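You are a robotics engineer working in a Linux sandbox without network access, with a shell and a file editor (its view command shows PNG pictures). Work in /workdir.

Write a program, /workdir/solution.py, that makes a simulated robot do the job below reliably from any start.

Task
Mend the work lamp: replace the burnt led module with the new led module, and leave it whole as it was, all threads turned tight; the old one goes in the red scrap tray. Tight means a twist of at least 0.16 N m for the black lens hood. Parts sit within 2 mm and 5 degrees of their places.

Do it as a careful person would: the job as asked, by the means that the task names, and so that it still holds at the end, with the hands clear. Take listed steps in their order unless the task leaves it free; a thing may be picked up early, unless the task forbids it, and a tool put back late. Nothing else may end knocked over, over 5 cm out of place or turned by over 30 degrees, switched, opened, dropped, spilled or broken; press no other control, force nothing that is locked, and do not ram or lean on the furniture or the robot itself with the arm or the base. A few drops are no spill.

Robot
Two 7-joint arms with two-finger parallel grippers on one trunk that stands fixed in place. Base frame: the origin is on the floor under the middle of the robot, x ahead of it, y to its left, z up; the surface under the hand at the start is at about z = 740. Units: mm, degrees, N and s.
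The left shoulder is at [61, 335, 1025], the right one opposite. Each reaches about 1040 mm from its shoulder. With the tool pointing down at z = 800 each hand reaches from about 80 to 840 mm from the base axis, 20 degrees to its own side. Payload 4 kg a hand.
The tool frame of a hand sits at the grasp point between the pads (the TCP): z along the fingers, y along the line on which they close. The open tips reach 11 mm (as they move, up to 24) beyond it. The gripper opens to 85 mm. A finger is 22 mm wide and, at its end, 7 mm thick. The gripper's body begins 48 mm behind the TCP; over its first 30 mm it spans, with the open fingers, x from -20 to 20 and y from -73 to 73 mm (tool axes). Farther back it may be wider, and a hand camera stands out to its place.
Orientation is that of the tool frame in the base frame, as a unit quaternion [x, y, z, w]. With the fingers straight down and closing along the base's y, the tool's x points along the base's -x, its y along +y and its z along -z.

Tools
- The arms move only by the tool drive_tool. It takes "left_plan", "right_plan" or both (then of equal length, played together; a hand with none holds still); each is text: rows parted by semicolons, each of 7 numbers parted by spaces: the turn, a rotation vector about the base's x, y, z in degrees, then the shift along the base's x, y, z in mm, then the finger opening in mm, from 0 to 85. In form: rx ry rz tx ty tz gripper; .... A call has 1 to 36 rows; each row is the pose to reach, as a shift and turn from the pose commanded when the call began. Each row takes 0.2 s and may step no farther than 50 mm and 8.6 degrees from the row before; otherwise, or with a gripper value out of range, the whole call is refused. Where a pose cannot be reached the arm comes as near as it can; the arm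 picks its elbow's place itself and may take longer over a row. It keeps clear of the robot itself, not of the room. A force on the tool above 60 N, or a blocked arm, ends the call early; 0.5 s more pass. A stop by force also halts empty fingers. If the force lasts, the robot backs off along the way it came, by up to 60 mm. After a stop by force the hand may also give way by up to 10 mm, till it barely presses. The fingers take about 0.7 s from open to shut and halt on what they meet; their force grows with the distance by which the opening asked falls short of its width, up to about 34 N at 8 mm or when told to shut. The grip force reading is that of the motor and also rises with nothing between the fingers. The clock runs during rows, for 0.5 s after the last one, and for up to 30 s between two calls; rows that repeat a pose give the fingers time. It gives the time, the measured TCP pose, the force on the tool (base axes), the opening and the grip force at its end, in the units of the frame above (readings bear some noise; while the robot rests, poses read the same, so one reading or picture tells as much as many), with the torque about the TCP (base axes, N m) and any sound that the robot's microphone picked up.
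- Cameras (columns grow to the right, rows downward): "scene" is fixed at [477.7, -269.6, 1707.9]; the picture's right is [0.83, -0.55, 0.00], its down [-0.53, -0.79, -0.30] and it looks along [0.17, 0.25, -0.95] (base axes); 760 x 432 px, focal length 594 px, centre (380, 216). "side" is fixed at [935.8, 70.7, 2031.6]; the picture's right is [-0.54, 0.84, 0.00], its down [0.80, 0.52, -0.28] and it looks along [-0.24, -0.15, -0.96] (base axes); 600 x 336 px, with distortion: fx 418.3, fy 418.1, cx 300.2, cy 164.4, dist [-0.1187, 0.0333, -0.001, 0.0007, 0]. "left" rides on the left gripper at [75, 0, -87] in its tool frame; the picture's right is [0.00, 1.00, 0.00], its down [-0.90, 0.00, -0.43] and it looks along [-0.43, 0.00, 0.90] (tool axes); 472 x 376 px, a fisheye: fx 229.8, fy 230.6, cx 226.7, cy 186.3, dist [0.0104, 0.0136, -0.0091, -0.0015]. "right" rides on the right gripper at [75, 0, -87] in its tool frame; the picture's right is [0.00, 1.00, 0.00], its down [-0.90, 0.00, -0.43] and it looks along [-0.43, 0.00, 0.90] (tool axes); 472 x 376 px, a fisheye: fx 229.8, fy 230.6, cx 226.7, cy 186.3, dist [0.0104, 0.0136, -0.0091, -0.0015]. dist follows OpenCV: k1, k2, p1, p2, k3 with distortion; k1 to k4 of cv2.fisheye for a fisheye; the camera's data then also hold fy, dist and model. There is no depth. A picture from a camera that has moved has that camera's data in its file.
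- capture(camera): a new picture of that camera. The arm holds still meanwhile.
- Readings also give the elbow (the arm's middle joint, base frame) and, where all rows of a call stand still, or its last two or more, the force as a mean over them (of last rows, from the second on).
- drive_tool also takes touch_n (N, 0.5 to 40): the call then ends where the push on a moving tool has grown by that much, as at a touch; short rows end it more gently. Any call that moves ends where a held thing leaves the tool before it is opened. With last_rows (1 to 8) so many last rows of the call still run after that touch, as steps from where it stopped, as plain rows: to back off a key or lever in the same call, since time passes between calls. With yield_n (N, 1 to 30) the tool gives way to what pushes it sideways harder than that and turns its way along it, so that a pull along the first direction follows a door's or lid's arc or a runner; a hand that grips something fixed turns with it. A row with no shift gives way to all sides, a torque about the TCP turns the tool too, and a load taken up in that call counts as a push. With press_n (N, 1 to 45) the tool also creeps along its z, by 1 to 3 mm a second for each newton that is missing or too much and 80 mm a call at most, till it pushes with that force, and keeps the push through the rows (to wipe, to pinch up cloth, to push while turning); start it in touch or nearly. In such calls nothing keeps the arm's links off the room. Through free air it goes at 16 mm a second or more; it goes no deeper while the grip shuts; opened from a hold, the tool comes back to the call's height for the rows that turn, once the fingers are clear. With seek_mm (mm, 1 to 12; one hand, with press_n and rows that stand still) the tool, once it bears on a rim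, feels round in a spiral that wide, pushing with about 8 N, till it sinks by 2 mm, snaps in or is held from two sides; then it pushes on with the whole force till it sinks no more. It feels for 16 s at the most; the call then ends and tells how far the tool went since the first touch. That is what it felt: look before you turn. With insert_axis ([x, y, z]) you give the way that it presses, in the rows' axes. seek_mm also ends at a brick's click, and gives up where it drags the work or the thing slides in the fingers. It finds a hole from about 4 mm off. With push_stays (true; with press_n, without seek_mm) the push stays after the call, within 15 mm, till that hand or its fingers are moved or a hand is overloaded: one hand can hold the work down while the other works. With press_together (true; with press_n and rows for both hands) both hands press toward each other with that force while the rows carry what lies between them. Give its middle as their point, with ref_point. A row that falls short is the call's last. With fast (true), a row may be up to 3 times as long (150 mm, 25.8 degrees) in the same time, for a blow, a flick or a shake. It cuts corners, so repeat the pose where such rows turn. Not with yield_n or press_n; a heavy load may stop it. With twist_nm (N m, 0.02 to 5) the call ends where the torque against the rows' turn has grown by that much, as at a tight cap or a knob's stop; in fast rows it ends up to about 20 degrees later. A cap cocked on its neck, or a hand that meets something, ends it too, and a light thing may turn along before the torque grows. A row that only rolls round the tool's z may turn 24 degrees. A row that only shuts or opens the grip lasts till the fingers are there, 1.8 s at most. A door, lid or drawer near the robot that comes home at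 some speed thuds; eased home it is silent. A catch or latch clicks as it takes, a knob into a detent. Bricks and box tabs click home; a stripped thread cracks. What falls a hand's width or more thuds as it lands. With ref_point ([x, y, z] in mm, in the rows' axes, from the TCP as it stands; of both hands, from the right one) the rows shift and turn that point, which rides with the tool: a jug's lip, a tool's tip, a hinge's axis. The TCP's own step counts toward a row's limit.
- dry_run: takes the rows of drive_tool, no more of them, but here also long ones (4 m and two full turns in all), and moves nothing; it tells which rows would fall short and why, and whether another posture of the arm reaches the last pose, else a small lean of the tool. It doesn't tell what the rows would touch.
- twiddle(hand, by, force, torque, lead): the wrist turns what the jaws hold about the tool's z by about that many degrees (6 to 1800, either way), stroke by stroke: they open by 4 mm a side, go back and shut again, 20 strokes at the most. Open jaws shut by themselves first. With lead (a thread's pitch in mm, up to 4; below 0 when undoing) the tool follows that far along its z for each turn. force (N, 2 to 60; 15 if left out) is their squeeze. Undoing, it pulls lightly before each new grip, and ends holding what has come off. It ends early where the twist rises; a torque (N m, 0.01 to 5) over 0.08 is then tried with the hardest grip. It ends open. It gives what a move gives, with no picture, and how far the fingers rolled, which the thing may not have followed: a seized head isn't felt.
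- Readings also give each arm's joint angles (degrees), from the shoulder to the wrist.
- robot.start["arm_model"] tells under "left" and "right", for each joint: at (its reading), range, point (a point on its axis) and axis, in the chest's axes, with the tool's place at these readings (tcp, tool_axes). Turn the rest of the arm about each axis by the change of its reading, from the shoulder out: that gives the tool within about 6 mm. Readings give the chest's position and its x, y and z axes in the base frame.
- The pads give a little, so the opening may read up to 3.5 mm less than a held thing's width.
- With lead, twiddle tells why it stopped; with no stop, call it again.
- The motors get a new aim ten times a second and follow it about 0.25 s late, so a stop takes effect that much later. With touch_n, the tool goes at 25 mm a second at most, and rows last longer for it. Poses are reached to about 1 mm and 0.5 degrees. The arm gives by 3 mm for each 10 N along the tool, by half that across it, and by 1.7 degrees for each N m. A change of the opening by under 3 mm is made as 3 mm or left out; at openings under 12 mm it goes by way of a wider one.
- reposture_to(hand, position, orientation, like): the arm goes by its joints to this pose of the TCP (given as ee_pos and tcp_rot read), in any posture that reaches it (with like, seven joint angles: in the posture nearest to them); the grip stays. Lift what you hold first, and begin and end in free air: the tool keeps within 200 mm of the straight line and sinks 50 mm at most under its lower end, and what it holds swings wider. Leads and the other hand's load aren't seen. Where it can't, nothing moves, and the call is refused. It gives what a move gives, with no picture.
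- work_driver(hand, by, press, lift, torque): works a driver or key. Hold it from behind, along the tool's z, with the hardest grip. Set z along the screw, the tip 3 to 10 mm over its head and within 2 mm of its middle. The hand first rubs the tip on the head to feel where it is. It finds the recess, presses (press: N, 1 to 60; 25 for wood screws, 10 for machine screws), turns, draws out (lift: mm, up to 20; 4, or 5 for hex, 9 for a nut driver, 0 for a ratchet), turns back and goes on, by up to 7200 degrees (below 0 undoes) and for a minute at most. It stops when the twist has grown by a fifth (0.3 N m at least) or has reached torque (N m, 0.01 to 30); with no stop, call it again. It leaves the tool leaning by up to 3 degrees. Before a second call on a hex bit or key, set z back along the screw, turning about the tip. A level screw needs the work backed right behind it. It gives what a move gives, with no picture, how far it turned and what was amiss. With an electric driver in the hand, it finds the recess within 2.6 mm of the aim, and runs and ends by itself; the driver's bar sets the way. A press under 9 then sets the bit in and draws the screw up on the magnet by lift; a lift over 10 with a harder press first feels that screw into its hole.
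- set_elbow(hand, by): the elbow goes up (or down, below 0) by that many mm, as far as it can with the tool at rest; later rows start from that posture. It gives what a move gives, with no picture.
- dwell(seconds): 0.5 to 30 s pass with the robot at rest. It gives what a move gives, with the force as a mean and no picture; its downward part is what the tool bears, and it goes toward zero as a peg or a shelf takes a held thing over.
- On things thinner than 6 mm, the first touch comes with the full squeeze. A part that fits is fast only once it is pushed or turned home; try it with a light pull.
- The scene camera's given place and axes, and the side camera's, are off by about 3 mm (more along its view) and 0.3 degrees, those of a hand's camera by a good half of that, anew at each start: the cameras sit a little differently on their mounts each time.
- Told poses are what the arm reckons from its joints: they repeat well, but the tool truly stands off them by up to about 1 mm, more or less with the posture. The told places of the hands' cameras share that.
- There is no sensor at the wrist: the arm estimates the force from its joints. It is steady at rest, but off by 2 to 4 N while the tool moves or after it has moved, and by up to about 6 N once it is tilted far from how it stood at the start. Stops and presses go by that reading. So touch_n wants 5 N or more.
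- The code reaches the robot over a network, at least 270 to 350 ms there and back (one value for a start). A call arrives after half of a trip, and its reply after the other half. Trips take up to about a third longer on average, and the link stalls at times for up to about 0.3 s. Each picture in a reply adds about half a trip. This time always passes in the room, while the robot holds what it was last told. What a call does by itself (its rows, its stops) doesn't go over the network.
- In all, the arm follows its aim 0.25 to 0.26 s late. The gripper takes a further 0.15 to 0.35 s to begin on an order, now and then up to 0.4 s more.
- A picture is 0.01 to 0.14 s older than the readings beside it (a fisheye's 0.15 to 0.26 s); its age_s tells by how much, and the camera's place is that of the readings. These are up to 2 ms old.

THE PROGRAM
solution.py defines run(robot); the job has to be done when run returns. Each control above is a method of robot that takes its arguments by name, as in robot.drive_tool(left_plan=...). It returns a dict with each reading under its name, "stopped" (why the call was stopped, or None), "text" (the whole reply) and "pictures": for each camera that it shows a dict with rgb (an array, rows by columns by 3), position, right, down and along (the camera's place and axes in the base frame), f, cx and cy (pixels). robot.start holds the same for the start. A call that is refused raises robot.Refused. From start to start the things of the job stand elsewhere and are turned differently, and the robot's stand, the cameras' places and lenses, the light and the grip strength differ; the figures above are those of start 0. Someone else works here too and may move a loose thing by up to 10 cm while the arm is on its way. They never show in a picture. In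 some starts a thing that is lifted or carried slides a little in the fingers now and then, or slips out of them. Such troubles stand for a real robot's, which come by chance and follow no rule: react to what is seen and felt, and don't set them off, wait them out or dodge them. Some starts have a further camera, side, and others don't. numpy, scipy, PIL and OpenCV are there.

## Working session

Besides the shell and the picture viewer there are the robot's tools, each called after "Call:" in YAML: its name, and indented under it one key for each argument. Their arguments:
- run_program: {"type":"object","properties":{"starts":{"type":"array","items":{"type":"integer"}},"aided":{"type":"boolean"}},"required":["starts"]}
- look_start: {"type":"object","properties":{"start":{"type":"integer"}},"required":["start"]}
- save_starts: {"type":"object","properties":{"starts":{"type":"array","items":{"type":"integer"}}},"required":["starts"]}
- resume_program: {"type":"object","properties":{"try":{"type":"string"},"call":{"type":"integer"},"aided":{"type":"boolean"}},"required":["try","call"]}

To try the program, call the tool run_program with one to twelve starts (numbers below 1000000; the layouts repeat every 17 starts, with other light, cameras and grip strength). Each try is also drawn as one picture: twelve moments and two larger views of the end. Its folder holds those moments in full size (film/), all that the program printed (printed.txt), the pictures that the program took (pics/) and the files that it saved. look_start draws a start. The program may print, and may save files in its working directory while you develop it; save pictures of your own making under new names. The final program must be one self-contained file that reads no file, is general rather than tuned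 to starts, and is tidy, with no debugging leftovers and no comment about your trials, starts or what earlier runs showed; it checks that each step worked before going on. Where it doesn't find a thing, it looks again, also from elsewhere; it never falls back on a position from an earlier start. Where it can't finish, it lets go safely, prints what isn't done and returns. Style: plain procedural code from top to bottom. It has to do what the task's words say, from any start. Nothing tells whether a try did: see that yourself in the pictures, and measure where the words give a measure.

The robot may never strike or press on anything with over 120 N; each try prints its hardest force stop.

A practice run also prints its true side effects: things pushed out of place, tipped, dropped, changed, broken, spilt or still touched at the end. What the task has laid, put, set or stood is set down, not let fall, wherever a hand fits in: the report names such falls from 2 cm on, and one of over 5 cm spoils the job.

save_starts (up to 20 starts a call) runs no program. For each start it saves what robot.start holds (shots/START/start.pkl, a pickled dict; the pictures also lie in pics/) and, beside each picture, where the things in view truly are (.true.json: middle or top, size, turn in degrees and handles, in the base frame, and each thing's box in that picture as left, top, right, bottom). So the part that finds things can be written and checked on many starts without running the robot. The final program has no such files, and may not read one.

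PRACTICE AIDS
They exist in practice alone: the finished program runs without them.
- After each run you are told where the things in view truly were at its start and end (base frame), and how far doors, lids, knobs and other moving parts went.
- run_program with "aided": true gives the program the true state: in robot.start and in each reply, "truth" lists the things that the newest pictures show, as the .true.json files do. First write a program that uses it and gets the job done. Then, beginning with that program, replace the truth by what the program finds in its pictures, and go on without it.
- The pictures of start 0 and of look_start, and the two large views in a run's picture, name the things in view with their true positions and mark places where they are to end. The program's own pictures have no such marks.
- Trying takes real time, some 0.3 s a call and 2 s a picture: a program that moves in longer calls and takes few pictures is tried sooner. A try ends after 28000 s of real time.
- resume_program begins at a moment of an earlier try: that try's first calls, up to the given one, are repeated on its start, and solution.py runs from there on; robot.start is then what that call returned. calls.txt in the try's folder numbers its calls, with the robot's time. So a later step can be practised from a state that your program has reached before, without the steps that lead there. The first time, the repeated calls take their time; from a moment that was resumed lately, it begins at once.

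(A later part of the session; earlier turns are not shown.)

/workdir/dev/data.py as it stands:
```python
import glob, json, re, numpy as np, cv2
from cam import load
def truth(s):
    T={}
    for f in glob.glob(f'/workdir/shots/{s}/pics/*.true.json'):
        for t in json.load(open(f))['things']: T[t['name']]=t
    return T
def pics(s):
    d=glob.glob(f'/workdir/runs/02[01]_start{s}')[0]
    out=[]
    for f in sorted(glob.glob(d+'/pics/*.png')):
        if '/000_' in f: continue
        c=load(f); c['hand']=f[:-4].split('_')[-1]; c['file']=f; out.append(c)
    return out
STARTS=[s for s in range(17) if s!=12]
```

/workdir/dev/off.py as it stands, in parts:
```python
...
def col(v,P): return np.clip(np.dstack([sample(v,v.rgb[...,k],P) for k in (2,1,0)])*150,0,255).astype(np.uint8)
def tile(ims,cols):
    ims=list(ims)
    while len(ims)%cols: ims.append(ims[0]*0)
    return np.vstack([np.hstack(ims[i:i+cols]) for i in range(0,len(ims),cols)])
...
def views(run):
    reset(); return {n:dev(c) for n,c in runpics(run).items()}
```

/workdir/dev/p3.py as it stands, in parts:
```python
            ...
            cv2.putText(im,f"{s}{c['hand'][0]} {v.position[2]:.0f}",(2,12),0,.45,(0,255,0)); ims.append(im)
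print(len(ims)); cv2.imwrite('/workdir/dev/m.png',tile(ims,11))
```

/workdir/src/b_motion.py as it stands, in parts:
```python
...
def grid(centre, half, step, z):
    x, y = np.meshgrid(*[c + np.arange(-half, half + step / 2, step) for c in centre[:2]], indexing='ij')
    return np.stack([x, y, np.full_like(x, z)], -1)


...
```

```bash
cd /workdir && cat src/g_job.py; cat dev/log.py dev/res.py dev/lg.sh dev/mk3.sh dev/off.py
```

```text
# ---------------------------------------------------------------- handling

def persist(step, *arguments):
    """Do a step; after a mishap, get clear and begin it again."""
    for attempts_left in (3, 2, 1, 0):
        try:
            return step(*arguments)
        except Trouble as trouble:
            if not attempts_left:
                raise
            print('%s; trying again' % trouble)
            get_clear()


def get_clear():
    """Lift each hand that has nothing to carry off whatever it is at."""
    for hand in ('right', 'left'):
        if not S.load[hand] and not (hand == 'left' and S.holding):
            if tcp(hand)[2] < TRAVEL - 10 and S.opening[hand] < width(hand) - 3:
                grip(hand, min(85, width(hand) + 16))
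            rise(hand)


def pinch(hand, p, yaws, opening, without):
    """TCP and angles at which the pads meet p, at the first yaw that leaves room for the hand."""
    heights = relief(without)
    for yaw in yaws:
        angles = leaning(hand, p, yaw)
        turned = attitude(*angles)
        spot = p - turned.apply(PAD * UP)
        tips = turned.apply([(x, y * (opening / 2 + 7), FINGERTIP) for x in (-11, 11) for y in (-1, 1)])
        spot[2] = max(spot[2], TABLE + 2 - tips[:, 2].min())
        if abs(yaw - midway(hand, p)) < 158 and fits(hand, spot, angles, heights, opening, reserve=-8):
            return spot, angles
    return None


def pick(hand, name, p, yaws, opening):
    """Take a thing off the table with the pads at p."""
    found = pinch(hand, p, yaws, opening, name)
    if found is None:
        raise Trouble('there is no room to take the ' + name)
    spot, angles = found
    travel(hand, at(spot, max(spot[2] + 20, TABLE + SIZE[name][2] + 32)), angles, opening)
    confirm(hand, name)
    reach_down(hand, spot)
    grasp(hand, name)
    carry(hand, name)
    return spot


def put(hand, p, angles, margin=14):
    """Lower what the hand carries till it bears, with the TCP at about p, and let go."""
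    move(hand, p + margin * UP, angles)
    if not touch(hand, p - margin * UP, 6):
        raise Trouble('nothing takes the %s over' % S.load[hand])
    name = S.load[hand]
    grip(hand, min(85, SIZE[name][1] + 17))
    rise(hand)


def both_ways(hand, p, yaw):
    return sorted((wrap(yaw + k, midway(hand, p)) for k in (0, 180)), key=lambda y: abs(y - midway(hand, p)))


def shift_lamp(goal):
    """Carry the lamp to the goal, just off the table where the way is free."""
    hand = nearer_hand(S.place['lamp'])
    examine(hand, 'lamp')
    lamp = S.place['lamp']
    turn = wrap(goal[2] - lamp[2])
    way = np.linspace(lamp, at(goal, lamp[2] + turn), 8)
    free = (room(relief('lamp'), placed(way, box_rim(134, 58)[0])) > 8).all()
    lift = (6 if free else 36) * UP
    start, end = (placed(pose, (-16, 0, TABLE + 22)) for pose in (lamp, goal))
    spot = pick(hand, 'lamp', start, [yaw - turn / 2 for yaw in both_ways(hand, start, lamp[2] + turn / 2)], 85)
    yaw, tilt, side = S.angles[hand]
    target = placed(at(end, turn), spot - at(start, 0))
    S.place['lamp'] = goal
    move(hand, spot + lift)
    move(hand, target + lift, (yaw + turn, tilt, side), step=15)
    put(hand, target, None, margin=6)


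def hold_lamp():
    """The left hand takes the lamp by its switch end, if need be after the lamp is moved into reach."""
    if S.holding:
        return
    hand = nearer_hand(S.place['lamp'])
    calibrate(hand, 'lamp')
    examine(hand, 'lamp')
    if not workable(S.place['lamp'], relief('lamp')):
        if S.home is None:
            S.home = S.place['lamp']
        shift_lamp(work_pose())
        calibrate('right', 'lamp')
        examine('right', 'lamp')
    rest('right')
    p, angles = switch_end(S.place['lamp'])
    travel('left', p + 50 * UP, angles, 85)
    confirm('left', 'lamp', 10)
    reach_down('left', p)
    grasp('left', 'lamp')
    S.holding = True
    examine('right', 'lamp')


def over_socket(z, opening=None):
    p = socket(S.place['lamp'], z)
    travel('right', p, (midway('right', p) - 70,), opening, within=0.7)


def park(name, z):
    """Set what the right hand carries down on a free spot; z is the TCP's height when it stands."""
    for _ in range(4):
        spot = free_spot(name, ['right'], placed(S.place['lamp'], (80, -130, 0)))
        move('right', at(spot, TRAVEL), within=4)
        put('right', at(spot, z), None)
        S.place[name] = at(spot, 0)
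        return


def fetch(name, z, opening):
    """The right hand takes up a parked part."""
    examine('right', name)
    p = at(S.place[name], z - PAD)
    pick('right', name, p, midway('right', p) + np.array([-70, -115, -25, 20, 65]), opening)


# ---------------------------------------------------------------- the job

def take_off_hood():
    hold_lamp()
    over_socket(LID + 75, 85)
    reach_down('right', socket(S.place['lamp'], LID + 27))
    grasp('right', 'hood')
    for _ in range(4):
        text = call('twiddle', hand='right', by=-720, force=40, lead=-2)['text']
        take_bearings('right')
        if 'come off' in text:
            break
    else:
        S.opening['right'] = 75
        raise Trouble('the hood does not come off')
    carry('right', 'hood')
    rise('right')
    park('hood', TABLE + 27)


def take_off_reflector():
    """The lens sits in the reflector's mouth, so both come out in one grip."""
    hold_lamp()
    over_socket(LID + 75, 62)
    reach_down('right', socket(S.place['lamp'], LID + 36))
    grasp('right', 'reflector')
    carry('right', 'reflector')
    rise('right')
    park('reflector', TABLE + 36)


def pull_old_module():
    hold_lamp()
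    lamp = S.place['lamp']
    p, angles = hood_end(lamp)
    travel('right', p + 50 * UP, angles, 85)
    reach_down('right', p)
    grasp('right', 'lamp')
    grip('left', 85)
    S.holding = False
    start, angles = switch_end(lamp)
    p = socket(lamp, LID + 22) - attitude(*angles).apply(17 * UP)
    move('left', at(start, p[2] + 25))
    move('left', p + 25 * UP, opening=36)
    reach_down('left', p)
    grasp('left', 'old module')
    drive('left', p + 28 * UP, step=3)
    if not holds('left', 'old module'):
        raise Trouble('the old module did not come out')
    carry('left', 'old module')
    grip('right', 85)
    rest('right')


def scrap_old_module():
    rise('left')
    move('left', S.aim['left'][0], (S.angles['left'][0],), within=4)
    examine('left', 'tray')
    p = at(S.place['tray'], TABLE + 35)
    yaw = midway('left', p) - 145
    angles = np.add(leaning('left', p, yaw), (0, 10, 0))
    p -= at(attitude(*angles).apply(PAD * UP), 0)
    travel('left', p + 35 * UP, angles)
    confirm('left', 'tray', 18)
    put('left', p, angles)


def left_pinch():
    """Where and how the left hand takes the lying new module by its pin end, if it can."""
    module = S.place['new module']
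    p, yaw = placed(module, (-12.5, 0, TABLE + 10)), wrap(module[2], midway('left', module))
    found = pinch('left', p, [yaw], 40, 'new module')
    return (p, [yaw], 40) if found and not np.any(found[1][1:]) else None


def lay_module_ready():
    """Lay the new module where, and how, the left hand can take it."""
    hand = nearer_hand(S.place['new module'])
    module = S.place['new module']
    p = at(module, TABLE + 10)
    pick(hand, 'new module', p, both_ways(hand, p, module[2]), 36)
    spot = free_spot('hood', ['left', 'right'], module)
    flip = S.angles[hand][0] - module[2]
    yaws = midway(hand, spot) + np.arange(-130, 131, 10)
    yaws = yaws[np.abs(wrap(yaws - flip - midway('left', spot))) < 110]
    angles = np.append(min(yaws, key=lambda yaw: abs(yaw - S.angles[hand][0])), S.angles[hand][1:])
    target = at(spot - attitude(*angles).apply(PAD * UP), S.aim[hand][0][2])
    travel(hand, at(target, TRAVEL), angles)
    put(hand, target, angles)
    S.place['new module'] = at(spot, angles[0] - flip)


def take_new_module():
    """The left hand picks the module up, stands it upright and passes it to the right hand."""
    examine(nearer_hand(S.place['new module']), 'new module')
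    if not left_pinch():
        lay_module_ready()
    calibrate('left', 'new module')
    examine('left', 'new module')
    if not left_pinch():
        raise Trouble('the new module lies awkwardly')
    pick('left', 'new module', *left_pinch())
    travel('left', HANDOVER, (270,), within=4)
    move('left', HANDOVER, (270, 90), within=0.7)
    axis = HANDOVER + PAD * unit(270)
    travel('right', axis + (0, -60, 110), (90,), 36)
    move('right', axis + 65 * UP)
    reach_down('right', axis + 37 * UP)
    grasp('right', 'new module')
    grip('left', 85)
    carry('right', 'new module')


def measure_pins():
    """The left camera watches the pins from below while the right hand turns."""
    shots = []
    for yaw in (292, 225, 157, 90):
        move('right', HANDOVER + PAD * unit(270) + 37 * UP, (yaw,), within=0.7)
        shots.append((look('left'), at(tcp('right'), yaw), tcp('right')[2]))
    move('left', HANDOVER + (0, 120, 0), within=4)
    move('left', HANDOVER + (0, 160, 20), (270,), within=4)
    rest('left')
    pins = fit_pins(shots)
    if pins is None:
        raise Trouble('the pins do not show')
    return pins


def plug_in_new_module():
    take_new_module()
    pins, depth = measure_pins()
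    hold_lamp()
    lamp = S.place['lamp']
    holes = find_holes(hover('right', socket(lamp), LID + 60), lamp)
    if holes is None:
        raise Trouble('the socket does not show')
    yaw = wrap(holes[2] - pins[2], midway('right', holes) - 55, 180)
    p = holes - placed((0, 0, yaw), at(pins, 0))
    travel('right', at(p, LID + 56), (yaw,))
    move('right', at(p, LID + 46), within=0.4)
    text = press('right', 14, seek_mm=2)
    if 'snap' not in text and tcp('right')[2] > LID + 38:
        raise Trouble('the pins do not enter the socket')
    grip('right', 30)
    rise('right', LID + 60)
    grip('right', 0)
    move('right', at(holes, LID + 48))
    press('right', 40, rows=8)
    seated = tcp('right')[2] < LID + 45
    rise('right')
    if not seated:
        raise Trouble('the new module does not go home')


def put_back_reflector():
    hold_lamp()
    fetch('reflector', TABLE + 36, 62)
    over_socket(LID + 70)
    touch('right', socket(S.place['lamp'], LID + 30))
    if tcp('right')[2] > LID + 38:
        press('right', 8, seek_mm=3)
    if tcp('right')[2] > LID + 40:
        raise Trouble('the reflector does not sink into its seat')
    grip('right', 62)
    rise('right')


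def put_back_hood():
    hold_lamp()
    fetch('hood', TABLE + 27, 80)
    over_socket(LID + 82)
    touch('right', socket(S.place['lamp'], LID + 25))
    if tcp('right')[2] > LID + 33.5:
        press('right', 8, seek_mm=3)
    S.load['right'] = None
    for _ in range(4):
        stopped = call('twiddle', hand='right', by=900, force=40, lead=2, torque=0.3)['stopped']
        take_bearings('right')
        S.opening['right'] = 78
        if stopped:
            break
    grip('right', 85)
    rise('right')
    if 'torque' not in (stopped or ''):
        raise Trouble('the hood does not come tight')


def put_back_lamp():
    rest('left')
    if S.home is not None:
        shift_lamp(S.home)
    rest('left')
    rest('right')


def run(robot):
    S.robot, S.reply = robot, robot.start
    S.aim, S.angles, S.table_colour, S.place = {}, {}, {}, {}
    S.opening, S.load = {'left': 85.0, 'right': 85.0}, {'left': None, 'right': None}
    S.mount_error, S.calibrated = {'left': np.zeros(3), 'right': np.zeros(3)}, set()
    S.bare, S.holding, S.home = np.zeros(AREA.shape[:2], bool), False, None
    for hand in ('left', 'right'):
        take_bearings(hand)
    steps = [survey, take_off_hood, take_off_reflector, pull_old_module, scrap_old_module,
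             plug_in_new_module, put_back_reflector, put_back_hood, put_back_lamp]
    try:
        while steps:
            persist(steps[0])
            steps.pop(0)
        print('The lamp is mended.')
    except (Trouble, robot.Refused) as trouble:
        print('Stopped: %s.' % trouble)
        print('Not done: %s.' % ', '.join(step.__name__.replace('_', ' ') for step in steps))


# ================= dev logging
import functools, traceback, time as _time
np.set_printoptions(precision=1, suppress=True, linewidth=200)
_LOG = open('log.txt', 'w'); _T = {}; _D = [0]; _N = [0]
_NAMES = {'lamp': 'yellow lamp body', 'tray': 'red scrap tray', 'hood': 'black lens hood', 'reflector': 'reflector', 'new module': 'new led module', 'old module': 'burnt led module', 'lens': 'lens'}
def _log(*a): print('%6.1f #%d' % (S.reply['clock'], _N[0]), '  '*_D[0], *a, file=_LOG, flush=True)
def _truth(r):
    for t in r.get('truth', []) or []:
        if 'centre' in t: _T[t['name']] = t
def _tr(name):
    t = _T.get(_NAMES[name]); return None if t is None else (t['centre'], t['yaw'], t['tilt'])
class _Robot:
    def __init__(self, r): self._r = r; self.start = r.start; self.Refused = r.Refused; _truth(r.start)
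    def __getattr__(self, k):
        f = getattr(self._r, k)
        def g(**kw):
            r = f(**kw); _N[0] += 1; _truth(r)
            if k != 'capture':
                h = kw.get('hand') or ('left' if 'left_plan' in kw else 'right')
                ex = [l for l in r['text'].split('\n') if any(w in l for w in ('went', 'heard', 'rolled', 'stopped'))]
                if ex or 'press_n' in kw or k != 'drive_tool':
                    S.reply = r
                    _log('*', k, {a: b for a, b in kw.items() if 'plan' not in a}, h, np.array(r[h+'_ee_pos']), 'F', r[h+'_force'], 'w', r[h+'_gripper_width'], [e[:150].replace('the commanded pose', '').replace('the force on the tool changed by as much as was asked', 'TOUCH') for e in ex])
            return r
        return g
def _wrap(name, show=None):
    f = globals()[name]
    @functools.wraps(f)
    def g(*a, **k):
        short = [x if isinstance(x, (str, int, float)) else np.array(x) if isinstance(x, (np.ndarray, tuple)) else '.' for x in a]
        if not show: _log(name, *short); _D[0] += 1
        try:
            r = f(*a, **k)
        except Trouble as e:
            if not hasattr(e, 'seen'): e.seen = 1; _log('!! TROUBLE', e)
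            raise
        finally:
            if not show: _D[0] -= 1
        if show: _log(name, *short, '->', show(r, *a))
        return r
    globals()[name] = g
for _n in 'survey take_off_hood take_off_reflector pull_old_module scrap_old_module plug_in_new_module put_back_reflector put_back_hood put_back_lamp hold_lamp shift_lamp park fetch search take_new_module lay_module_ready measure_pins pick put get_clear'.split():
    if _n in globals(): _wrap(_n)
_wrap('examine', lambda r, h, n: (S.place[n], 'true', _tr(n)))
_wrap('confirm', lambda r, h, n, *a: ('true', _tr(n)))
_wrap('calibrate', lambda r, h, n: S.mount_error[h])
_wrap('grasp', lambda r, h, n: (tcp(h), width(h), S.reply[h+'_grip_force']))
_wrap('fit_pins', lambda r, *a: (r, _tr('new module')))
_wrap('find_holes', lambda r, v, l: (r, socket(l)))
_drive = drive
def drive(hand, p, angles=None, step=40.0, **o):
    r = _drive(hand, p, angles, step, **o)
    miss = np.linalg.norm(tcp(hand)-p); skew = np.degrees((tool(hand)*S.aim[hand][1].inv()).magnitude())
    if not r and (miss > 5 or skew > 3): _log('SHORT', hand, np.array(p), np.array(S.angles[hand]), 'miss %.0f skew %.0f' % (miss, skew), S.reply[hand+'_joint angles'])
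    return r
_run = run
def run(robot):
    _run(_Robot(robot))
    _log('END', {n: _tr(n) for n in _NAMES}, 'cpu', _time.process_time())

def _init(robot, left=None, right=None):
    robot = _Robot(robot)
    S.robot, S.reply = robot, robot.start
    S.aim, S.angles, S.table_colour, S.place = {}, {}, {}, {}
    S.opening = {h: (85.0 if width(h) > 84 else 0.0) for h in SHOULDER}; S.load = {'left': None, 'right': None}
    S.mount_error, S.calibrated = {'left': np.zeros(3), 'right': np.zeros(3)}, set()
    S.bare, S.holding, S.home = np.ones(AREA.shape[:2], bool), False, None
    for h in SHOULDER:
        y, t, s = (tool(h)*DOWN.inv()).as_euler('ZYX', degrees=True); S.angles[h] = np.array([wrap(y, 160), -t, s]); take_bearings(h)
def F(h='right'): return np.array(S.reply[h+'_force'])
def tr(*names):
    S.robot.capture(camera='left'); return [(n, _tr(n)) for n in names]
#!/bin/bash
# lg.sh run [from-pattern] : compact log
sed -e 's/array(//g; s/np.float64//g; s/  */ /g; s/the right tool went since the first touch/went/; s/; now lies on the row.*//; s/; is now the measured one//; s/stopped in row [0-9]* (\(left\|right\) hand)://; s/\* drive_tool //; s/\.0\([],)]\)/\1/g' /workdir/runs/$1/log.txt | awk -v p="${2:-.}" '$0~p{f=1} f' | cut -c1-230
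#!/bin/bash
cd /workdir; cat src/[a-g]_*.py "$@" > solution.py; python -m pyflakes solution.py 2>/dev/null; python -c "import solution"; wc -l solution.py
import sys, numpy as np, cv2, glob
sys.path.insert(0,'/workdir/dev')
from data import *
for f in sorted(glob.glob('/workdir/src/[a-e]_*.py')): exec(compile(open(f).read(),f,'exec'))
np.set_printoptions(precision=2,suppress=True,linewidth=200)
CA=np.array([[0,1,0],[-0.903,0,-0.430],[-0.430,0,0.903]])
def reset():
    S.bare=np.ones(AREA.shape[:2],bool)
    S.table_colour={}; S.mount_error={'left':np.zeros(3),'right':np.zeros(3)}; S.reply={}
def dev(c):
    h=c.get('hand') or 'right'
    R=Rotation.from_matrix(np.array([c['right'],c['down'],c['along']]).T@CA)
    S.reply[h+'_tcp_rot']=R.as_quat(); S.reply[h+'_ee_pos']=c['position']-R.apply([75,0,-87.4])
    return develop(h,c)
def gray(x,lo=0,hi=1): return cv2.cvtColor(np.clip((x-lo)/(hi-lo)*255,0,255).astype(np.uint8),cv2.COLOR_GRAY2BGR)
def col(v,P): return np.clip(np.dstack([sample(v,v.rgb[...,k],P) for k in (2,1,0)])*150,0,255).astype(np.uint8)
def tile(ims,cols):
    ims=list(ims)
    while len(ims)%cols: ims.append(ims[0]*0)
    return np.vstack([np.hstack(ims[i:i+cols]) for i in range(0,len(ims),cols)])
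def runpics(run):
    """call number -> picture"""
    d=glob.glob(f'/workdir/runs/{run}*')[0]
    files=[f for f in sorted(glob.glob(d+'/pics/*.png'),key=lambda f:int(f.split('/')[-1].split('_')[0])) if '/000_' not in f]
    calls=[int(l.split()[0]) for l in open(d+'/calls.txt') if 'capture' in l]
    calls=calls[len(calls)-len(files):]
    out={}
    for n,f in zip(calls,files):
        c=load(f); c['hand']=f[:-4].split('_')[-1]; c['file']=f; out[n]=c
    return out
def views(run):
    reset(); return {n:dev(c) for n,c in runpics(run).items()}
```

View /workdir/start0/pics/000_scene.png

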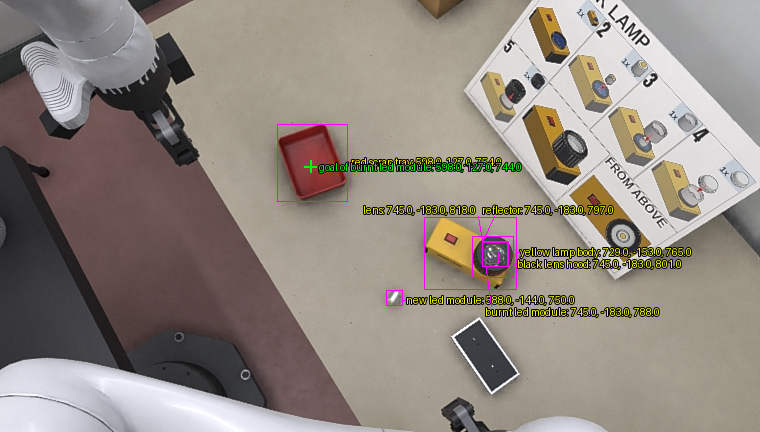

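```bash
cd /workdir && dev/lg.sh 023_start2 | head -150; ls runs/023_start2 runs/023_start2/film; cat runs/023_start2/printed.txt
```

```text
 0.0 #0 survey
 23.6 #10 take_off_hood
 23.6 #10 hold_lamp
 27.7 #13 examine right lamp -> ([ 507.6, -70.2, -173.6]), 'true', ([510, -70, 765], -174, 0))
 37.1 #18 examine right lamp -> ([ 509. , -70.2, -173.6]), 'true', ([510, -70, 765], -174, 0))
 37.1 #18 calibrate right lamp -> [ 0.4 -0.6 0. ]
 42.0 #22 examine right lamp -> ([ 508.1, -70.1, -173.6]), 'true', ([510, -70, 765], -174, 0))
 42.0 #22 shift_lamp [ 508.1 -70.1 -110. ]
 45.9 #26 examine right lamp -> ([ 508.4, -70. , -173.7]), 'true', ([510, -70, 765], -174, 0))
 45.9 #26 pick right lamp [524.3 -68.3 762. ] . 85
 51.4 #30 confirm right lamp -> ('true', ([510, -70, 765], -174, 0))
 60.1 #33 grasp right lamp -> ([523.7, -66.9, 778.7]), 58, 35.5)
 65.9 #37 put right [513.6 -55.1 778.5] .
 68.5 #39 {'touch_n': 6} right [513.4 -54.4 778.8] F [0, -1.8, -4] w 58.0 [" TOUCH
 71.4 #41 calibrate right lamp -> [ 0.4 -0.6 0. ]
 75.7 #44 examine right lamp -> ([ 507.6, -69.6, -110.4]), 'true', ([509, -68, 765], -110, 0))
 86.3 #49 confirm left lamp 10 -> ('true', ([509, -68, 765], -110, 0))
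 94.2 #52 grasp left lamp -> ([525. , -25.4, 764.6]), 58, 36)
 99.1 #55 examine right lamp -> ([ 507.9, -70.1, -110.3]), 'true', ([509, -69, 765], -110, 0))
 110.4 #61 grasp right hood -> ([ 496.7, -100.9, 810.5]), 58, 35.8)
 171.9 #62 * twiddle {'hand': 'right', 'by': -720, 'force': 40, 'lead': -2} right [ 497.8 -100. 814.8] F [-0.3, -0.1, -0.8] w 72.0 ['fingers rolled: -720.0']
 211.3 #63 * twiddle {'hand': 'right', 'by': -720, 'force': 40, 'lead': -2} right [498.5 -99.7 822.2] F [-0.3, -0.6, 1.4] w 58.0 ['fingers rolled: -460.0', 'stopped: it has come off its thread and is still held']
 212.5 #64 park hood 767.0
 215.2 #65 put right [ 472. -296. 767.] .
 219.3 #67 {'touch_n': 6} right [ 472. -296. 770.5] F [0.2, 0.8, 2.1] w 58.0 [" TOUCH
 222.9 #69 take_off_reflector
 222.9 #69 hold_lamp
 239.6 #75 grasp right reflector -> ([ 497.9, -100.6, 819. ]), 44, 20.5)
 240.8 #76 park reflector 776.0
 242.7 #77 put right [ 604. -176. 776.] .
 246.3 #79 {'touch_n': 6} right [ 603.9 -176.5 777. ] F [-0.2, -0.9, 2.1] w 44.0 [" TOUCH
 249.2 #81 pull_old_module
 249.2 #81 hold_lamp
 259.7 #85 grasp right lamp -> ([ 492.6, -114.9, 767.3]), 58, 36.1)
 270.7 #91 grasp left old module -> ([501.7, -88. , 813.9]), 20, 36)
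 273.5 #92 {} left [501.4 -88.5 841.9] F [-0.9, -2.1, 2.1] w 20.0 ['heard: pop']
 279.2 #95 scrap_old_module
 287.4 #100 examine left tray -> ([697.9, 27.4, 55.5]), 'true', ([697, 29, 754], -124, 0))
 296.7 #105 confirm left tray 18 -> ('true', ([697, 29, 754], -124, 0))
 296.7 #105 put left [694.5 27.2 775. ] [ 9.2 11.6 -1.1]
 301.4 #107 {'touch_n': 6} left [695.4 26.9 773.8] F [-1.6, -1, 0.5] w 20.0 [" TOUCH
 304.2 #109 plug_in_new_module
 304.2 #109 take_new_module
 313.1 #113 examine right new module -> ([ 660.5, -284. , 206.9]), 'true', ([663, -284, 750], -154, 90))
 313.1 #113 lay_module_ready
 313.1 #113 pick right new module [ 660.5 -284. 750. ] . 36
 319.1 #117 confirm right new module -> ('true', ([663, -284, 750], -154, 90))
 323.6 #119 grasp right new module -> ([ 660.2, -283.9, 766.8]), 20, 35.2)
 329.1 #121 put right [556. 124. 766.5] [202.8 0. 0. ]
 333.5 #123 {'touch_n': 6} right [555.8 124.3 767. ] F [-1.3, -1.3, 0.3] w 20.0 [" TOUCH
 346.4 #129 examine left new module -> ([554.4, 122.7, 200.4]), 'true', ([559, 125, 750], 113, 90))
 356.6 #134 examine left new module -> ([558.3, 125.8, 200.7]), 'true', ([559, 125, 750], 113, 90))
 356.6 #134 calibrate left new module -> [-2.2 -1.1 0. ]
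 363.2 #138 examine left new module -> ([556.5, 124.6, 202.7]), 'true', ([559, 125, 750], 113, 90))
 363.2 #138 pick left new module [568. 129.5 750. ] . 40
 368.9 #142 confirm left new module -> ('true', ([559, 125, 750], 113, 90))
 375.1 #145 grasp left new module -> ([567.5, 129.6, 767.3]), 19.6, 35.4)
 395.3 #155 grasp right new module -> ([539.3, -36.1, 956.9]), 19.6, 35.7)
 397.1 #156 measure_pins
 434.7 #177 fit_pins . -> (([-0.8, 0.1, 7. ]), (38.5)), ([540, -39, 930], 97, 0))
 434.7 #177 hold_lamp
 434.7 #177 calibrate right lamp -> [ 0.4 -0.6 0. ]
 439.2 #180 examine right lamp -> ([ 508.6, -67.6, -110.2]), 'true', ([510, -67, 765], -110, 0))
 449.1 #185 confirm left lamp 10 -> ('true', ([510, -67, 765], -110, 0))
 455.2 #187 grasp left lamp -> ([525. , -22.8, 764.3]), 58, 35.9)
 459.4 #190 examine right lamp -> ([ 508.7, -67.8, -110. ]), 'true', ([510, -67, 765], -110, 0))
 464.4 #194 find_holes . [ 508.7 -67.8 -110. ] -> ([ 497.1, -98.3, -110. ]), [497. , -99.8, 782. ]))
 489.7 #200 {'press_n': 14, 'seek_mm': 2} right [497.2 -98.9 817.8] F [-4.4, 3.3, 8.2] w 19.6 ['went: [0.1, -0.2, -2.9]']
 498.5 #206 {'press_n': 40} right [497.9 -97.3 824. ] F [-9.5, -6.7, 38.5] w 0.0 ['heard: snap']
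 501.0 #208 put_back_reflector
 501.0 #208 hold_lamp
 501.0 #208 fetch reflector 776.0 62
 505.0 #211 examine right reflector -> ([ 603.2, -177.9, 0. ]), 'true', ([604, -178, 755], -111, 0))
 505.0 #211 pick right reflector [ 603.2 -177.9 759.5] [126.2 81.2 171.2 216.2 261.2] 62
 511.4 #215 confirm right reflector -> ('true', ([604, -178, 755], -111, 0))
 517.5 #217 grasp right reflector -> ([ 602.9, -177.5, 776. ]), 44, 21.2)
 528.9 #225 {'touch_n': 7.0} right [497.7 -99.6 834.4] F [-1.2, 1, 0.2] w 44.0 [" TOUCH
 548.1 #226 {'press_n': 8, 'seek_mm': 3} right [498.9 -99.6 816. ] F [-5.2, -0.2, 9.2] w 43.6 ['went: [1.4, -1.4, -1.8]']
 552.6 #229 put_back_hood
 552.6 #229 hold_lamp
 552.6 #229 fetch hood 767.0 80
 555.9 #232 examine right hood -> ([ 471.8, -297.1, 0. ]), 'true', ([472, -297, 758], -11, 0))
 555.9 #232 pick right hood [ 471.8 -297.1 750.5] [115.3 70.3 160.3 205.3 250.3] 80
 562.0 #236 confirm right hood -> ('true', ([472, -297, 758], -11, 0))
 568.1 #238 grasp right hood -> ([ 471.8, -297.1, 767.1]), 57.2, 35.5)
 576.6 #242 {'touch_n': 7.0} right [497.1 -99.7 817.2] F [-0.3, -0.4, 0.8] w 57.2 [" TOUCH
 587.2 #243 {'press_n': 8, 'seek_mm': 3} right [498.9 -98.4 814. ] F [1.1, 0.8, 0] w 57.2 ['went: [1.5, 1.2, -3.2]', ' it sank and bears again, or is held from two sides']
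 653.5 #244 * twiddle {'hand': 'right', 'by': 900, 'force': 40, 'lead': 2, 'torque': 0.3} right [498.5 -97.9 811.8] F [-0.4, 0, -0.2] w 71.2 ['fingers rolled: 860.0']
 694.0 #245 * twiddle {'hand': 'right', 'by': 900, 'force': 40, 'lead': 2, 'torque': 0.3} right [497.6 -97.6 812.2] F [-1.4, 1.2, 1.1] w 71.6 ['fingers rolled: 209.0', 'stopped: the twist at the wrist rose to the torque asked for'
 696.9 #247 put_back_lamp
 703.9 #250 shift_lamp [ 508.1 -70.1 -173.6]
 706.9 #253 examine right lamp -> ([ 509.1, -68. , -110.1]), 'true', ([510, -67, 765], -110, 0))
 706.9 #253 pick right lamp [514.6 -53. 762. ] . 85
 712.8 #257 confirm right lamp -> ('true', ([510, -67, 765], -110, 0))
 721.8 #260 grasp right lamp -> ([515. , -53.6, 778.9]), 58, 35.9)
 725.6 #262 put right [524. -68.3 778.5] .
 728.4 #264 {'touch_n': 6} right [524.5 -68.3 778.7] F [-2.9, 0.8, -3.3] w 58.0 [" TOUCH
 734.7 #267 END {'lamp': ([511, -71, 765], -173, 0), 'tray': ([697, 29, 754], -124, 0), 'hood': ([478, -74, 801], -51, 0), 'reflector': ([477, -74, 797], -155, 0), 'new module': ([478, -74, 788], -173, 1), 'old module': ([712, 31,
runs/023_start2:
calls.txt
film
film.png
log.txt
pics
printed.txt
solution.py

runs/023_start2/film:
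00_0s.png
01_27s.png
02_51s.png
03_69s.png
04_92s.png
05_172s.png
06_253s.png
07_318s.png
08_394s.png
09_461s.png
10_587s.png
11_735s.png
The lamp is mended.
```

```bash
cd /workdir && cat > dev/q1.py <<'E'
from off import *
V=views('023_start2'); print(list(V))
ims=[]
def crop(v,p,z,half=45): 
    return cv2.resize(col(v,grid(p,half,0.3,z)),(300,300))
ims.append(crop(V[55],(497,-100),819))
ims.append(crop(V[194],(497,-98),790))
ims.append(crop(V[211],(604,-178),772))
ims.append(crop(V[232],(472,-297),777))
V3=views('023_start3'); print(list(V3))
for n in list(V3)[-2:]:
    ims.append(cv2.resize(cv2.cvtColor(np.asarray(V3[n].picture['rgb'],np.uint8),cv2.COLOR_RGB2BGR),(300,300)))
cv2.imwrite('dev/m.png',tile(ims,3))
E
cd dev && sed -i 's#dev/m.png#m.png#' q1.py && python q1.py; cd ..; dev/lg.sh 023_start3 take_new | head -40; dev/lg.sh 023_start4 take_off_refl | head -14
```

```text
[3, 5, 7, 10, 13, 18, 22, 26, 30, 44, 49, 55, 100, 105, 113, 117, 129, 134, 138, 142, 162, 164, 170, 173, 180, 185, 190, 194, 211, 215, 232, 236, 253, 257]
[2, 4, 6, 9, 12, 17, 22, 27, 33, 80, 85, 93, 97, 109, 114, 118, 122]
 269.2 #89 take_new_module
 277.3 #93 examine right new module -> ([ 418.4, -360.1, 147.9]), 'true', ([421, -361, 750], 148, 90))
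 277.3 #93 lay_module_ready
 277.3 #93 pick right new module [ 418.4 -360.1 750. ] . 36
 282.5 #97 confirm right new module -> ('true', ([421, -361, 750], 148, 90))
 287.2 #99 grasp right new module -> ([ 418.3, -359.9, 766.7]), 19.8, 31.2)
 291.6 #101 put right [364. -8. 766.5] [147.2 0. 0. ]
 295.4 #103 {'touch_n': 6} right [363.5 -8.5 766.6] F [0.5, -1.6, 1.9] w 19.8 [" TOUCH
 306.8 #109 examine left new module -> ([363.5, -9.6, 148.6]), 'true', ([367, -8, 750], 57, 90))
 318.4 #114 examine left new module -> ([365.8, -6. , 147.9]), 'true', ([367, -8, 750], 57, 90))
 318.4 #114 calibrate left new module -> [-2. 0.6 0. ]
 326.0 #118 examine left new module -> ([364.9, -8.1, 147.4]), 'true', ([367, -8, 750], 57, 90))
 326.0 #118 pick left new module [375.4 -14.8 750. ] . 40
 331.8 #122 confirm left new module -> ('true', ([367, -8, 750], 57, 90))
 336.5 #124 grasp left new module -> ([375.9, -14.4, 767.2]), 19.5, 31.8)
 358.3 #132 grasp right new module -> ([540.1, -36.1, 957.6]), 19.5, 31.9)
 360.3 #133 measure_pins
 363.9 #134 {} right [540.4 -36.4 957.4] F [-0.2, -0.8, 1] w 0.0 ['heard: thud', ' the held thing left the tool']
 363.9 #134 !! TROUBLE the new module slipped out of the right hand
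 363.9 #134 get_clear
 363.9 #134 plug_in_new_module
 363.9 #134 take_new_module
 369.1 #136 END {'lamp': ([556, -85, 765], -112, 0), 'tray': ([449, 121, 754], -94, 0), 'hood': ([400, -116, 758], -22, 0), 'reflector': ([388, -236, 755], -113, 0), 'new module': ([458, -4, 753], 135, 180), 'old module': ([461, 1
 224.9 #72 take_off_reflector
 224.9 #72 hold_lamp
 239.6 #77 grasp right reflector -> ([612.6, -94.4, 818.2]), 43.9, 21.1)
 240.8 #78 park reflector 776.0
 241.7 #79 {} right [ 607.1 -103. 874.1] F [0.9, 1.5, -0.3] w 37.3 [' the held thing left the tool']
 241.7 #79 !! TROUBLE the reflector slipped out of the right hand
 241.7 #79 get_clear
 241.7 #79 take_off_reflector
 241.7 #79 hold_lamp
 252.3 #86 grasp right reflector -> ([612.8, -93.7, 817.9]), 43.9, 21.8)
 253.5 #87 park reflector 776.0
 255.5 #88 put right [ 484. -296. 776.] .
 258.9 #90 {'touch_n': 6} right [ 483.4 -296.6 776.5] F [-0.9, 0.1, 2.4] w 43.9 [" TOUCH
 261.8 #92 pull_old_module
```

View /workdir/dev/m.png

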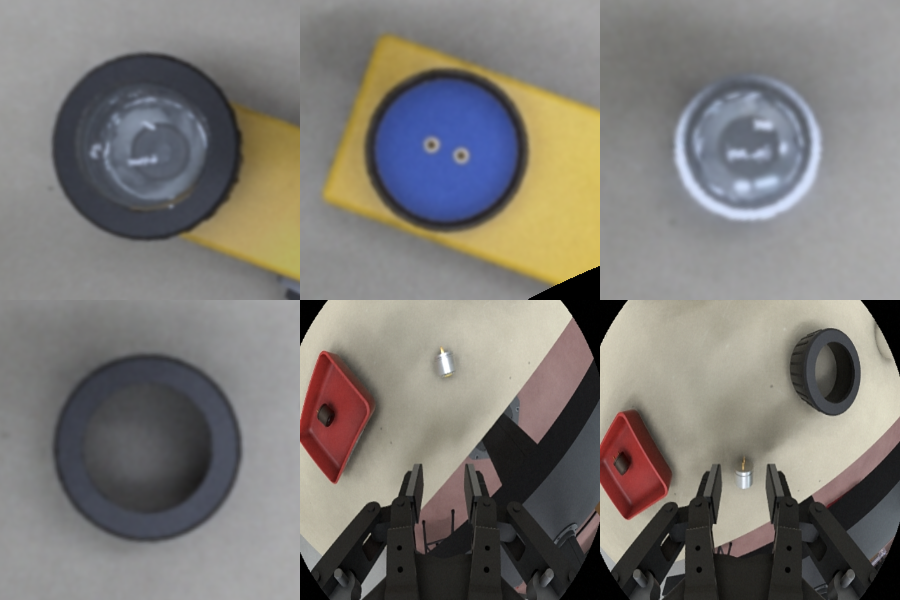

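```bash
cd /workdir && cat dev/r1.py; tail -n 25 runs/027_start5/log.txt | cut -c1-200; cat runs/027_start5/printed.txt | tail -30 | cut -c1-200; dev/lg.sh 023_start5 fit_pins | head -12
```

```text
def run(robot):
    _init(robot); p = tcp('right'); a = S.angles['right'].copy(); print(p, a, tr('new module', 'lamp'))
    d = unit(-107.5); n = unit(-17.5); c = np.array([631.6, 31.2, 0])
    def peck(q, yaw=0):
        drive('right', at(q, 825), a+(yaw, 0, 0)); f0 = F(); q0 = tcp('right')-c
        drive('right', at(q, 816), step=2); q = tcp('right')-c
        s = '(%4.1f %4.1f > %4.1f %4.1f) %5.1f %4.1f' % (q0@d, q0@n, q@d, q@n, tcp('right')[2], (F()-f0)[2])
        drive('right', at(S.aim['right'][0], 825), step=3); return s
    for v in (-6, -4.5, -3.5, -2.8, -2.1, -1.4, -0.7, 0, 0.7, 1.4, 2.1, 2.8, 3.5): print('across', v, peck(c+v*n), _tr('new module'))
    for v in (-3, -2.1, -1.4, -0.7, 0.7, 1.4, 2.1, 3): print('along', v, peck(c+v*d), _tr('new module'))
    for v in (-20, -14, -8, 8, 14, 20, 40): print('roll', v, peck(c, v), _tr('new module'))
    print(tr('new module', 'lamp'))
 492.3 #10  SHORT right [631.7  30.6 814.5] [78.8  0.   0. ] miss 5 skew 0 [39.4, 63.3, 22.7, 44.4, -21.1, 75.0, -124.4]
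 493.5 #11  SHORT right [631.4  30.4 813. ] [78.8  0.   0. ] miss 7 skew 0 [39.4, 63.3, 22.7, 44.5, -21.1, 75.0, -124.4]
 494.7 #12  SHORT right [631.2  30.3 811.5] [78.8  0.   0. ] miss 8 skew 0 [39.4, 63.3, 22.7, 44.5, -21.1, 74.9, -124.4]
 495.9 #13  SHORT right [630.9  30.1 810. ] [78.8  0.   0. ] miss 10 skew 0 [39.5, 63.1, 22.7, 44.9, -21.1, 74.5, -124.3]
 497.2 #14  SHORT right [630.7  29.9 808.5] [78.8  0.   0. ] miss 11 skew 0 [39.5, 63.1, 22.7, 44.9, -21.2, 74.5, -124.3]
 498.4 #15  SHORT right [630.4  29.8 807. ] [78.8  0.   0. ] miss 12 skew 0 [39.6, 63.0, 22.7, 45.2, -21.1, 74.2, -124.3]
 506.8 #21  SHORT right [631.8  30.6 823. ] [78.8  0.   0. ] miss 6 skew 1 [39.1, 62.7, 22.6, 43.8, -21.0, 76.1, -124.1]
 508.0 #22  SHORT right [631.4  30.4 820.5] [78.8  0.   0. ] miss 8 skew 1 [39.1, 62.7, 22.5, 43.9, -21.0, 75.9, -124.0]
 509.2 #23  SHORT right [630.9  30.1 818. ] [78.8  0.   0. ] miss 11 skew 1 [39.1, 62.7, 22.5, 44.1, -21.0, 75.6, -123.9]
 510.5 #24  SHORT right [630.5  29.8 815.5] [78.8  0.   0. ] miss 13 skew 1 [39.1, 62.6, 22.5, 44.4, -21.0, 75.3, -123.8]
 511.7 #25  SHORT right [630.1  29.6 813. ] [78.8  0.   0. ] miss 15 skew 1 [39.3, 62.5, 22.5, 44.8, -21.0, 75.0, -123.8]
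 512.9 #26  * drive_tool {} right [631.8  31.2 824.8] F [-1.0, 1.0, 16.3] w 0.0 ['heard: snap']
 512.9 #26  SHORT right [629.7  29.3 810.5] [78.8  0.   0. ] miss 15 skew 1 [39.3, 62.5, 22.4, 45.1, -21.1, 74.5, -123.7]
 514.1 #27  SHORT right [629.3  29.  808. ] [78.8  0.   0. ] miss 16 skew 1 [39.3, 62.5, 22.4, 45.3, -21.1, 74.4, -123.7]
 515.4 #28  SHORT right [628.8  28.7 805.5] [78.8  0.   0. ] miss 19 skew 1 [39.3, 62.3, 22.4, 45.8, -21.1, 74.0, -123.6]
 516.6 #29  SHORT right [628.4  28.5 803. ] [78.8  0.   0. ] miss 21 skew 1 [39.4, 62.2, 22.4, 46.2, -21.1, 73.6, -123.6]
 517.8 #30  SHORT right [628.   28.2 800.5] [78.8  0.   0. ] miss 24 skew 1 [39.4, 62.1, 22.4, 46.4, -21.1, 73.4, -123.5]
 519.1 #31  SHORT right [627.6  27.9 798. ] [78.8  0.   0. ] miss 26 skew 1 [39.4, 62.1, 22.4, 46.5, -21.1, 73.3, -123.5]
[632.2  30.9 828.1] [('new module', ([632.0, 32.0, 802.0], 73.0, 1)), ('lamp', ([641.0, 64.0, 765.0], -107.0, 0))]
0 [632.2  30.9 823.5] [632.1  30.9 823.8] [ 0.1 -0.2  0.2] ([632.0, 32.0, 798.0], 73.0, 1) False
1 [632.2  30.9 822. ] [631.7  31.3 821.9] [-2.   1.2  1.2] ([631.0, 32.0, 796.0], 73.0, 1) False
2 [632.2  30.9 820.5] [631.6  31.2 821.7] [-1.6  0.7  1.1] ([631.0, 32.0, 796.0], 72.0, 1) False
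3 [632.2  30.9 819. ] [631.5  31.2 821.5] [-1.7  0.6  2.8] ([631.0, 32.0, 795.0], 72.0, 1) False
4 [632.2  30.9 817.5] [631.7  31.5 820.4] [-2.5  0.6  4.3] ([631.0, 32.0, 795.0], 72.0, 1) False
5 [631.9  30.7 816. ] [631.6  31.4 820.1] [-1.9  1.6  5.6] ([631.0, 32.0, 794.0], 72.0, 1) False
6 [631.7  30.6 814.5] [631.5  31.2 819.6] [-2.7  1.1  8. ] ([631.0, 32.0, 794.0], 72.0, 1) False
7 [631.4  30.4 813. ] [631.4  31.2 819.6] [-3.1  1.   9.5] ([631.0, 32.0, 794.0], 72.0, 1) False
8 [631.2  30.3 811.5] [631.5  31.2 819.6] [-3.5  0.6 10.9] ([631.0, 32.0, 794.0], 72.0, 1) False
9 [630.9  30.1 810. ] [631.5  31.2 819.5] [-3.2  1.2 12.8] ([631.0, 32.0, 794.0], 72.0, 1) False
10 [630.7  29.9 808.5] [631.5  31.1 819.5] [-3.7  1.  14.3] ([631.0, 32.0, 794.0], 72.0, 1) False
11 [630.4  29.8 807. ] [631.4  31.3 819.3] [-3.3  0.2 16.6] ([631.0, 32.0, 793.0], 72.0, 1) False
([631.0, 32.0, 794.0], 70.0, 1)
0 [632.2  30.9 825.5] [632.4  30.4 828.9] [-0.2 -0.2  3.3] ([632.0, 32.0, 793.0], 70.0, 3) False
1 [631.8  30.6 823. ] [631.9  30.5 828.9] [-0.2  0.8  5.4] ([631.0, 32.0, 793.0], 70.0, 2) False
2 [631.4  30.4 820.5] [632.3  30.5 828.8] [-1.   0.   9.2] ([632.0, 32.0, 793.0], 70.0, 3) False
3 [630.9  30.1 818. ] [632.5  31.1 828.5] [-0.7  0.7 10.6] ([632.0, 32.0, 792.0], 70.0, 5) False
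4 [630.5  29.8 815.5] [632.5  30.8 828. ] [-1.1  0.3 13.2] ([632.0, 32.0, 792.0], 70.0, 4) False
5 [630.1  29.6 813. ] [632.1  31.  827.5] [-1.5 -0.3 15.7] ([632.0, 32.0, 792.0], 70.0, 4) False
6 [629.7  29.3 810.5] [631.8  31.2 824.8] [-1.1  2.1 13.6] ([631.0, 32.0, 789.0], 70.0, 4) True
7 [629.3  29.  808. ] [631.5  30.7 824.1] [-2.7  0.3 17.4] ([631.0, 32.0, 788.0], 70.0, 2) False
8 [628.8  28.7 805.5] [631.4  30.3 824. ] [-3.2  0.  20.9] ([631.0, 32.0, 788.0], 70.0, 1) False
9 [628.4  28.5 803. ] [631.   30.3 823.9] [-3.1 -0.5 23.3] ([631.0, 32.0, 788.0], 70.0, 1) False
10 [628.   28.2 800.5] [630.9  30.2 823.8] [-3.9 -1.2 26.3] ([631.0, 32.0, 788.0], 70.0, 0) False
11 [627.6  27.9 798. ] [630.9  30.2 823.8] [-5.4 -2.  30. ] ([631.0, 32.0, 788.0], 70.0, 0) False
[('new module', ([631.0, 32.0, 788.0], 70.0, 0)), ('lamp', ([642.0, 64.0, 765.0], -110.0, 0))]
 433.9 #177 fit_pins . -> (([ 0.1, 0.2, 173.5]), (36.84375)), ([540, -36, 931], 84, 1))
 433.9 #177 hold_lamp
 433.9 #177 calibrate left lamp -> [-1.9 0.5 0. ]
 443.2 #181 examine left lamp -> ([ 640.1, 61.2, -107.8]), 'true', ([641, 63, 765], -108, 0))
 451.9 #186 confirm left lamp 10 -> ('true', ([641, 63, 765], -108, 0))
 458.0 #188 grasp left lamp -> ([655.3, 107.7, 763.9]), 58.1, 30.3)
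 463.3 #191 examine right lamp -> ([ 642. , 62.9, -107.7]), 'true', ([641, 64, 765], -108, 0))
 469.1 #195 find_holes . [ 642. 62.9 -107.7] -> ([ 631.7, 31.1, -107.7]), [631.7, 30.5, 782. ]))
 498.2 #202 {'press_n': 14, 'seek_mm': 2} right [631.9 30.6 817.7] F [-4.5, 0, 7.6] w 20.0 ['went: [0, -1.4, -3.1]']
 507.1 #208 {'press_n': 40} right [635.8 32.6 826.7] F [-8.6, -5.3, 40.2] w 0.0 []
 509.4 #210 put_back_reflector
 509.4 #210 hold_lamp
```

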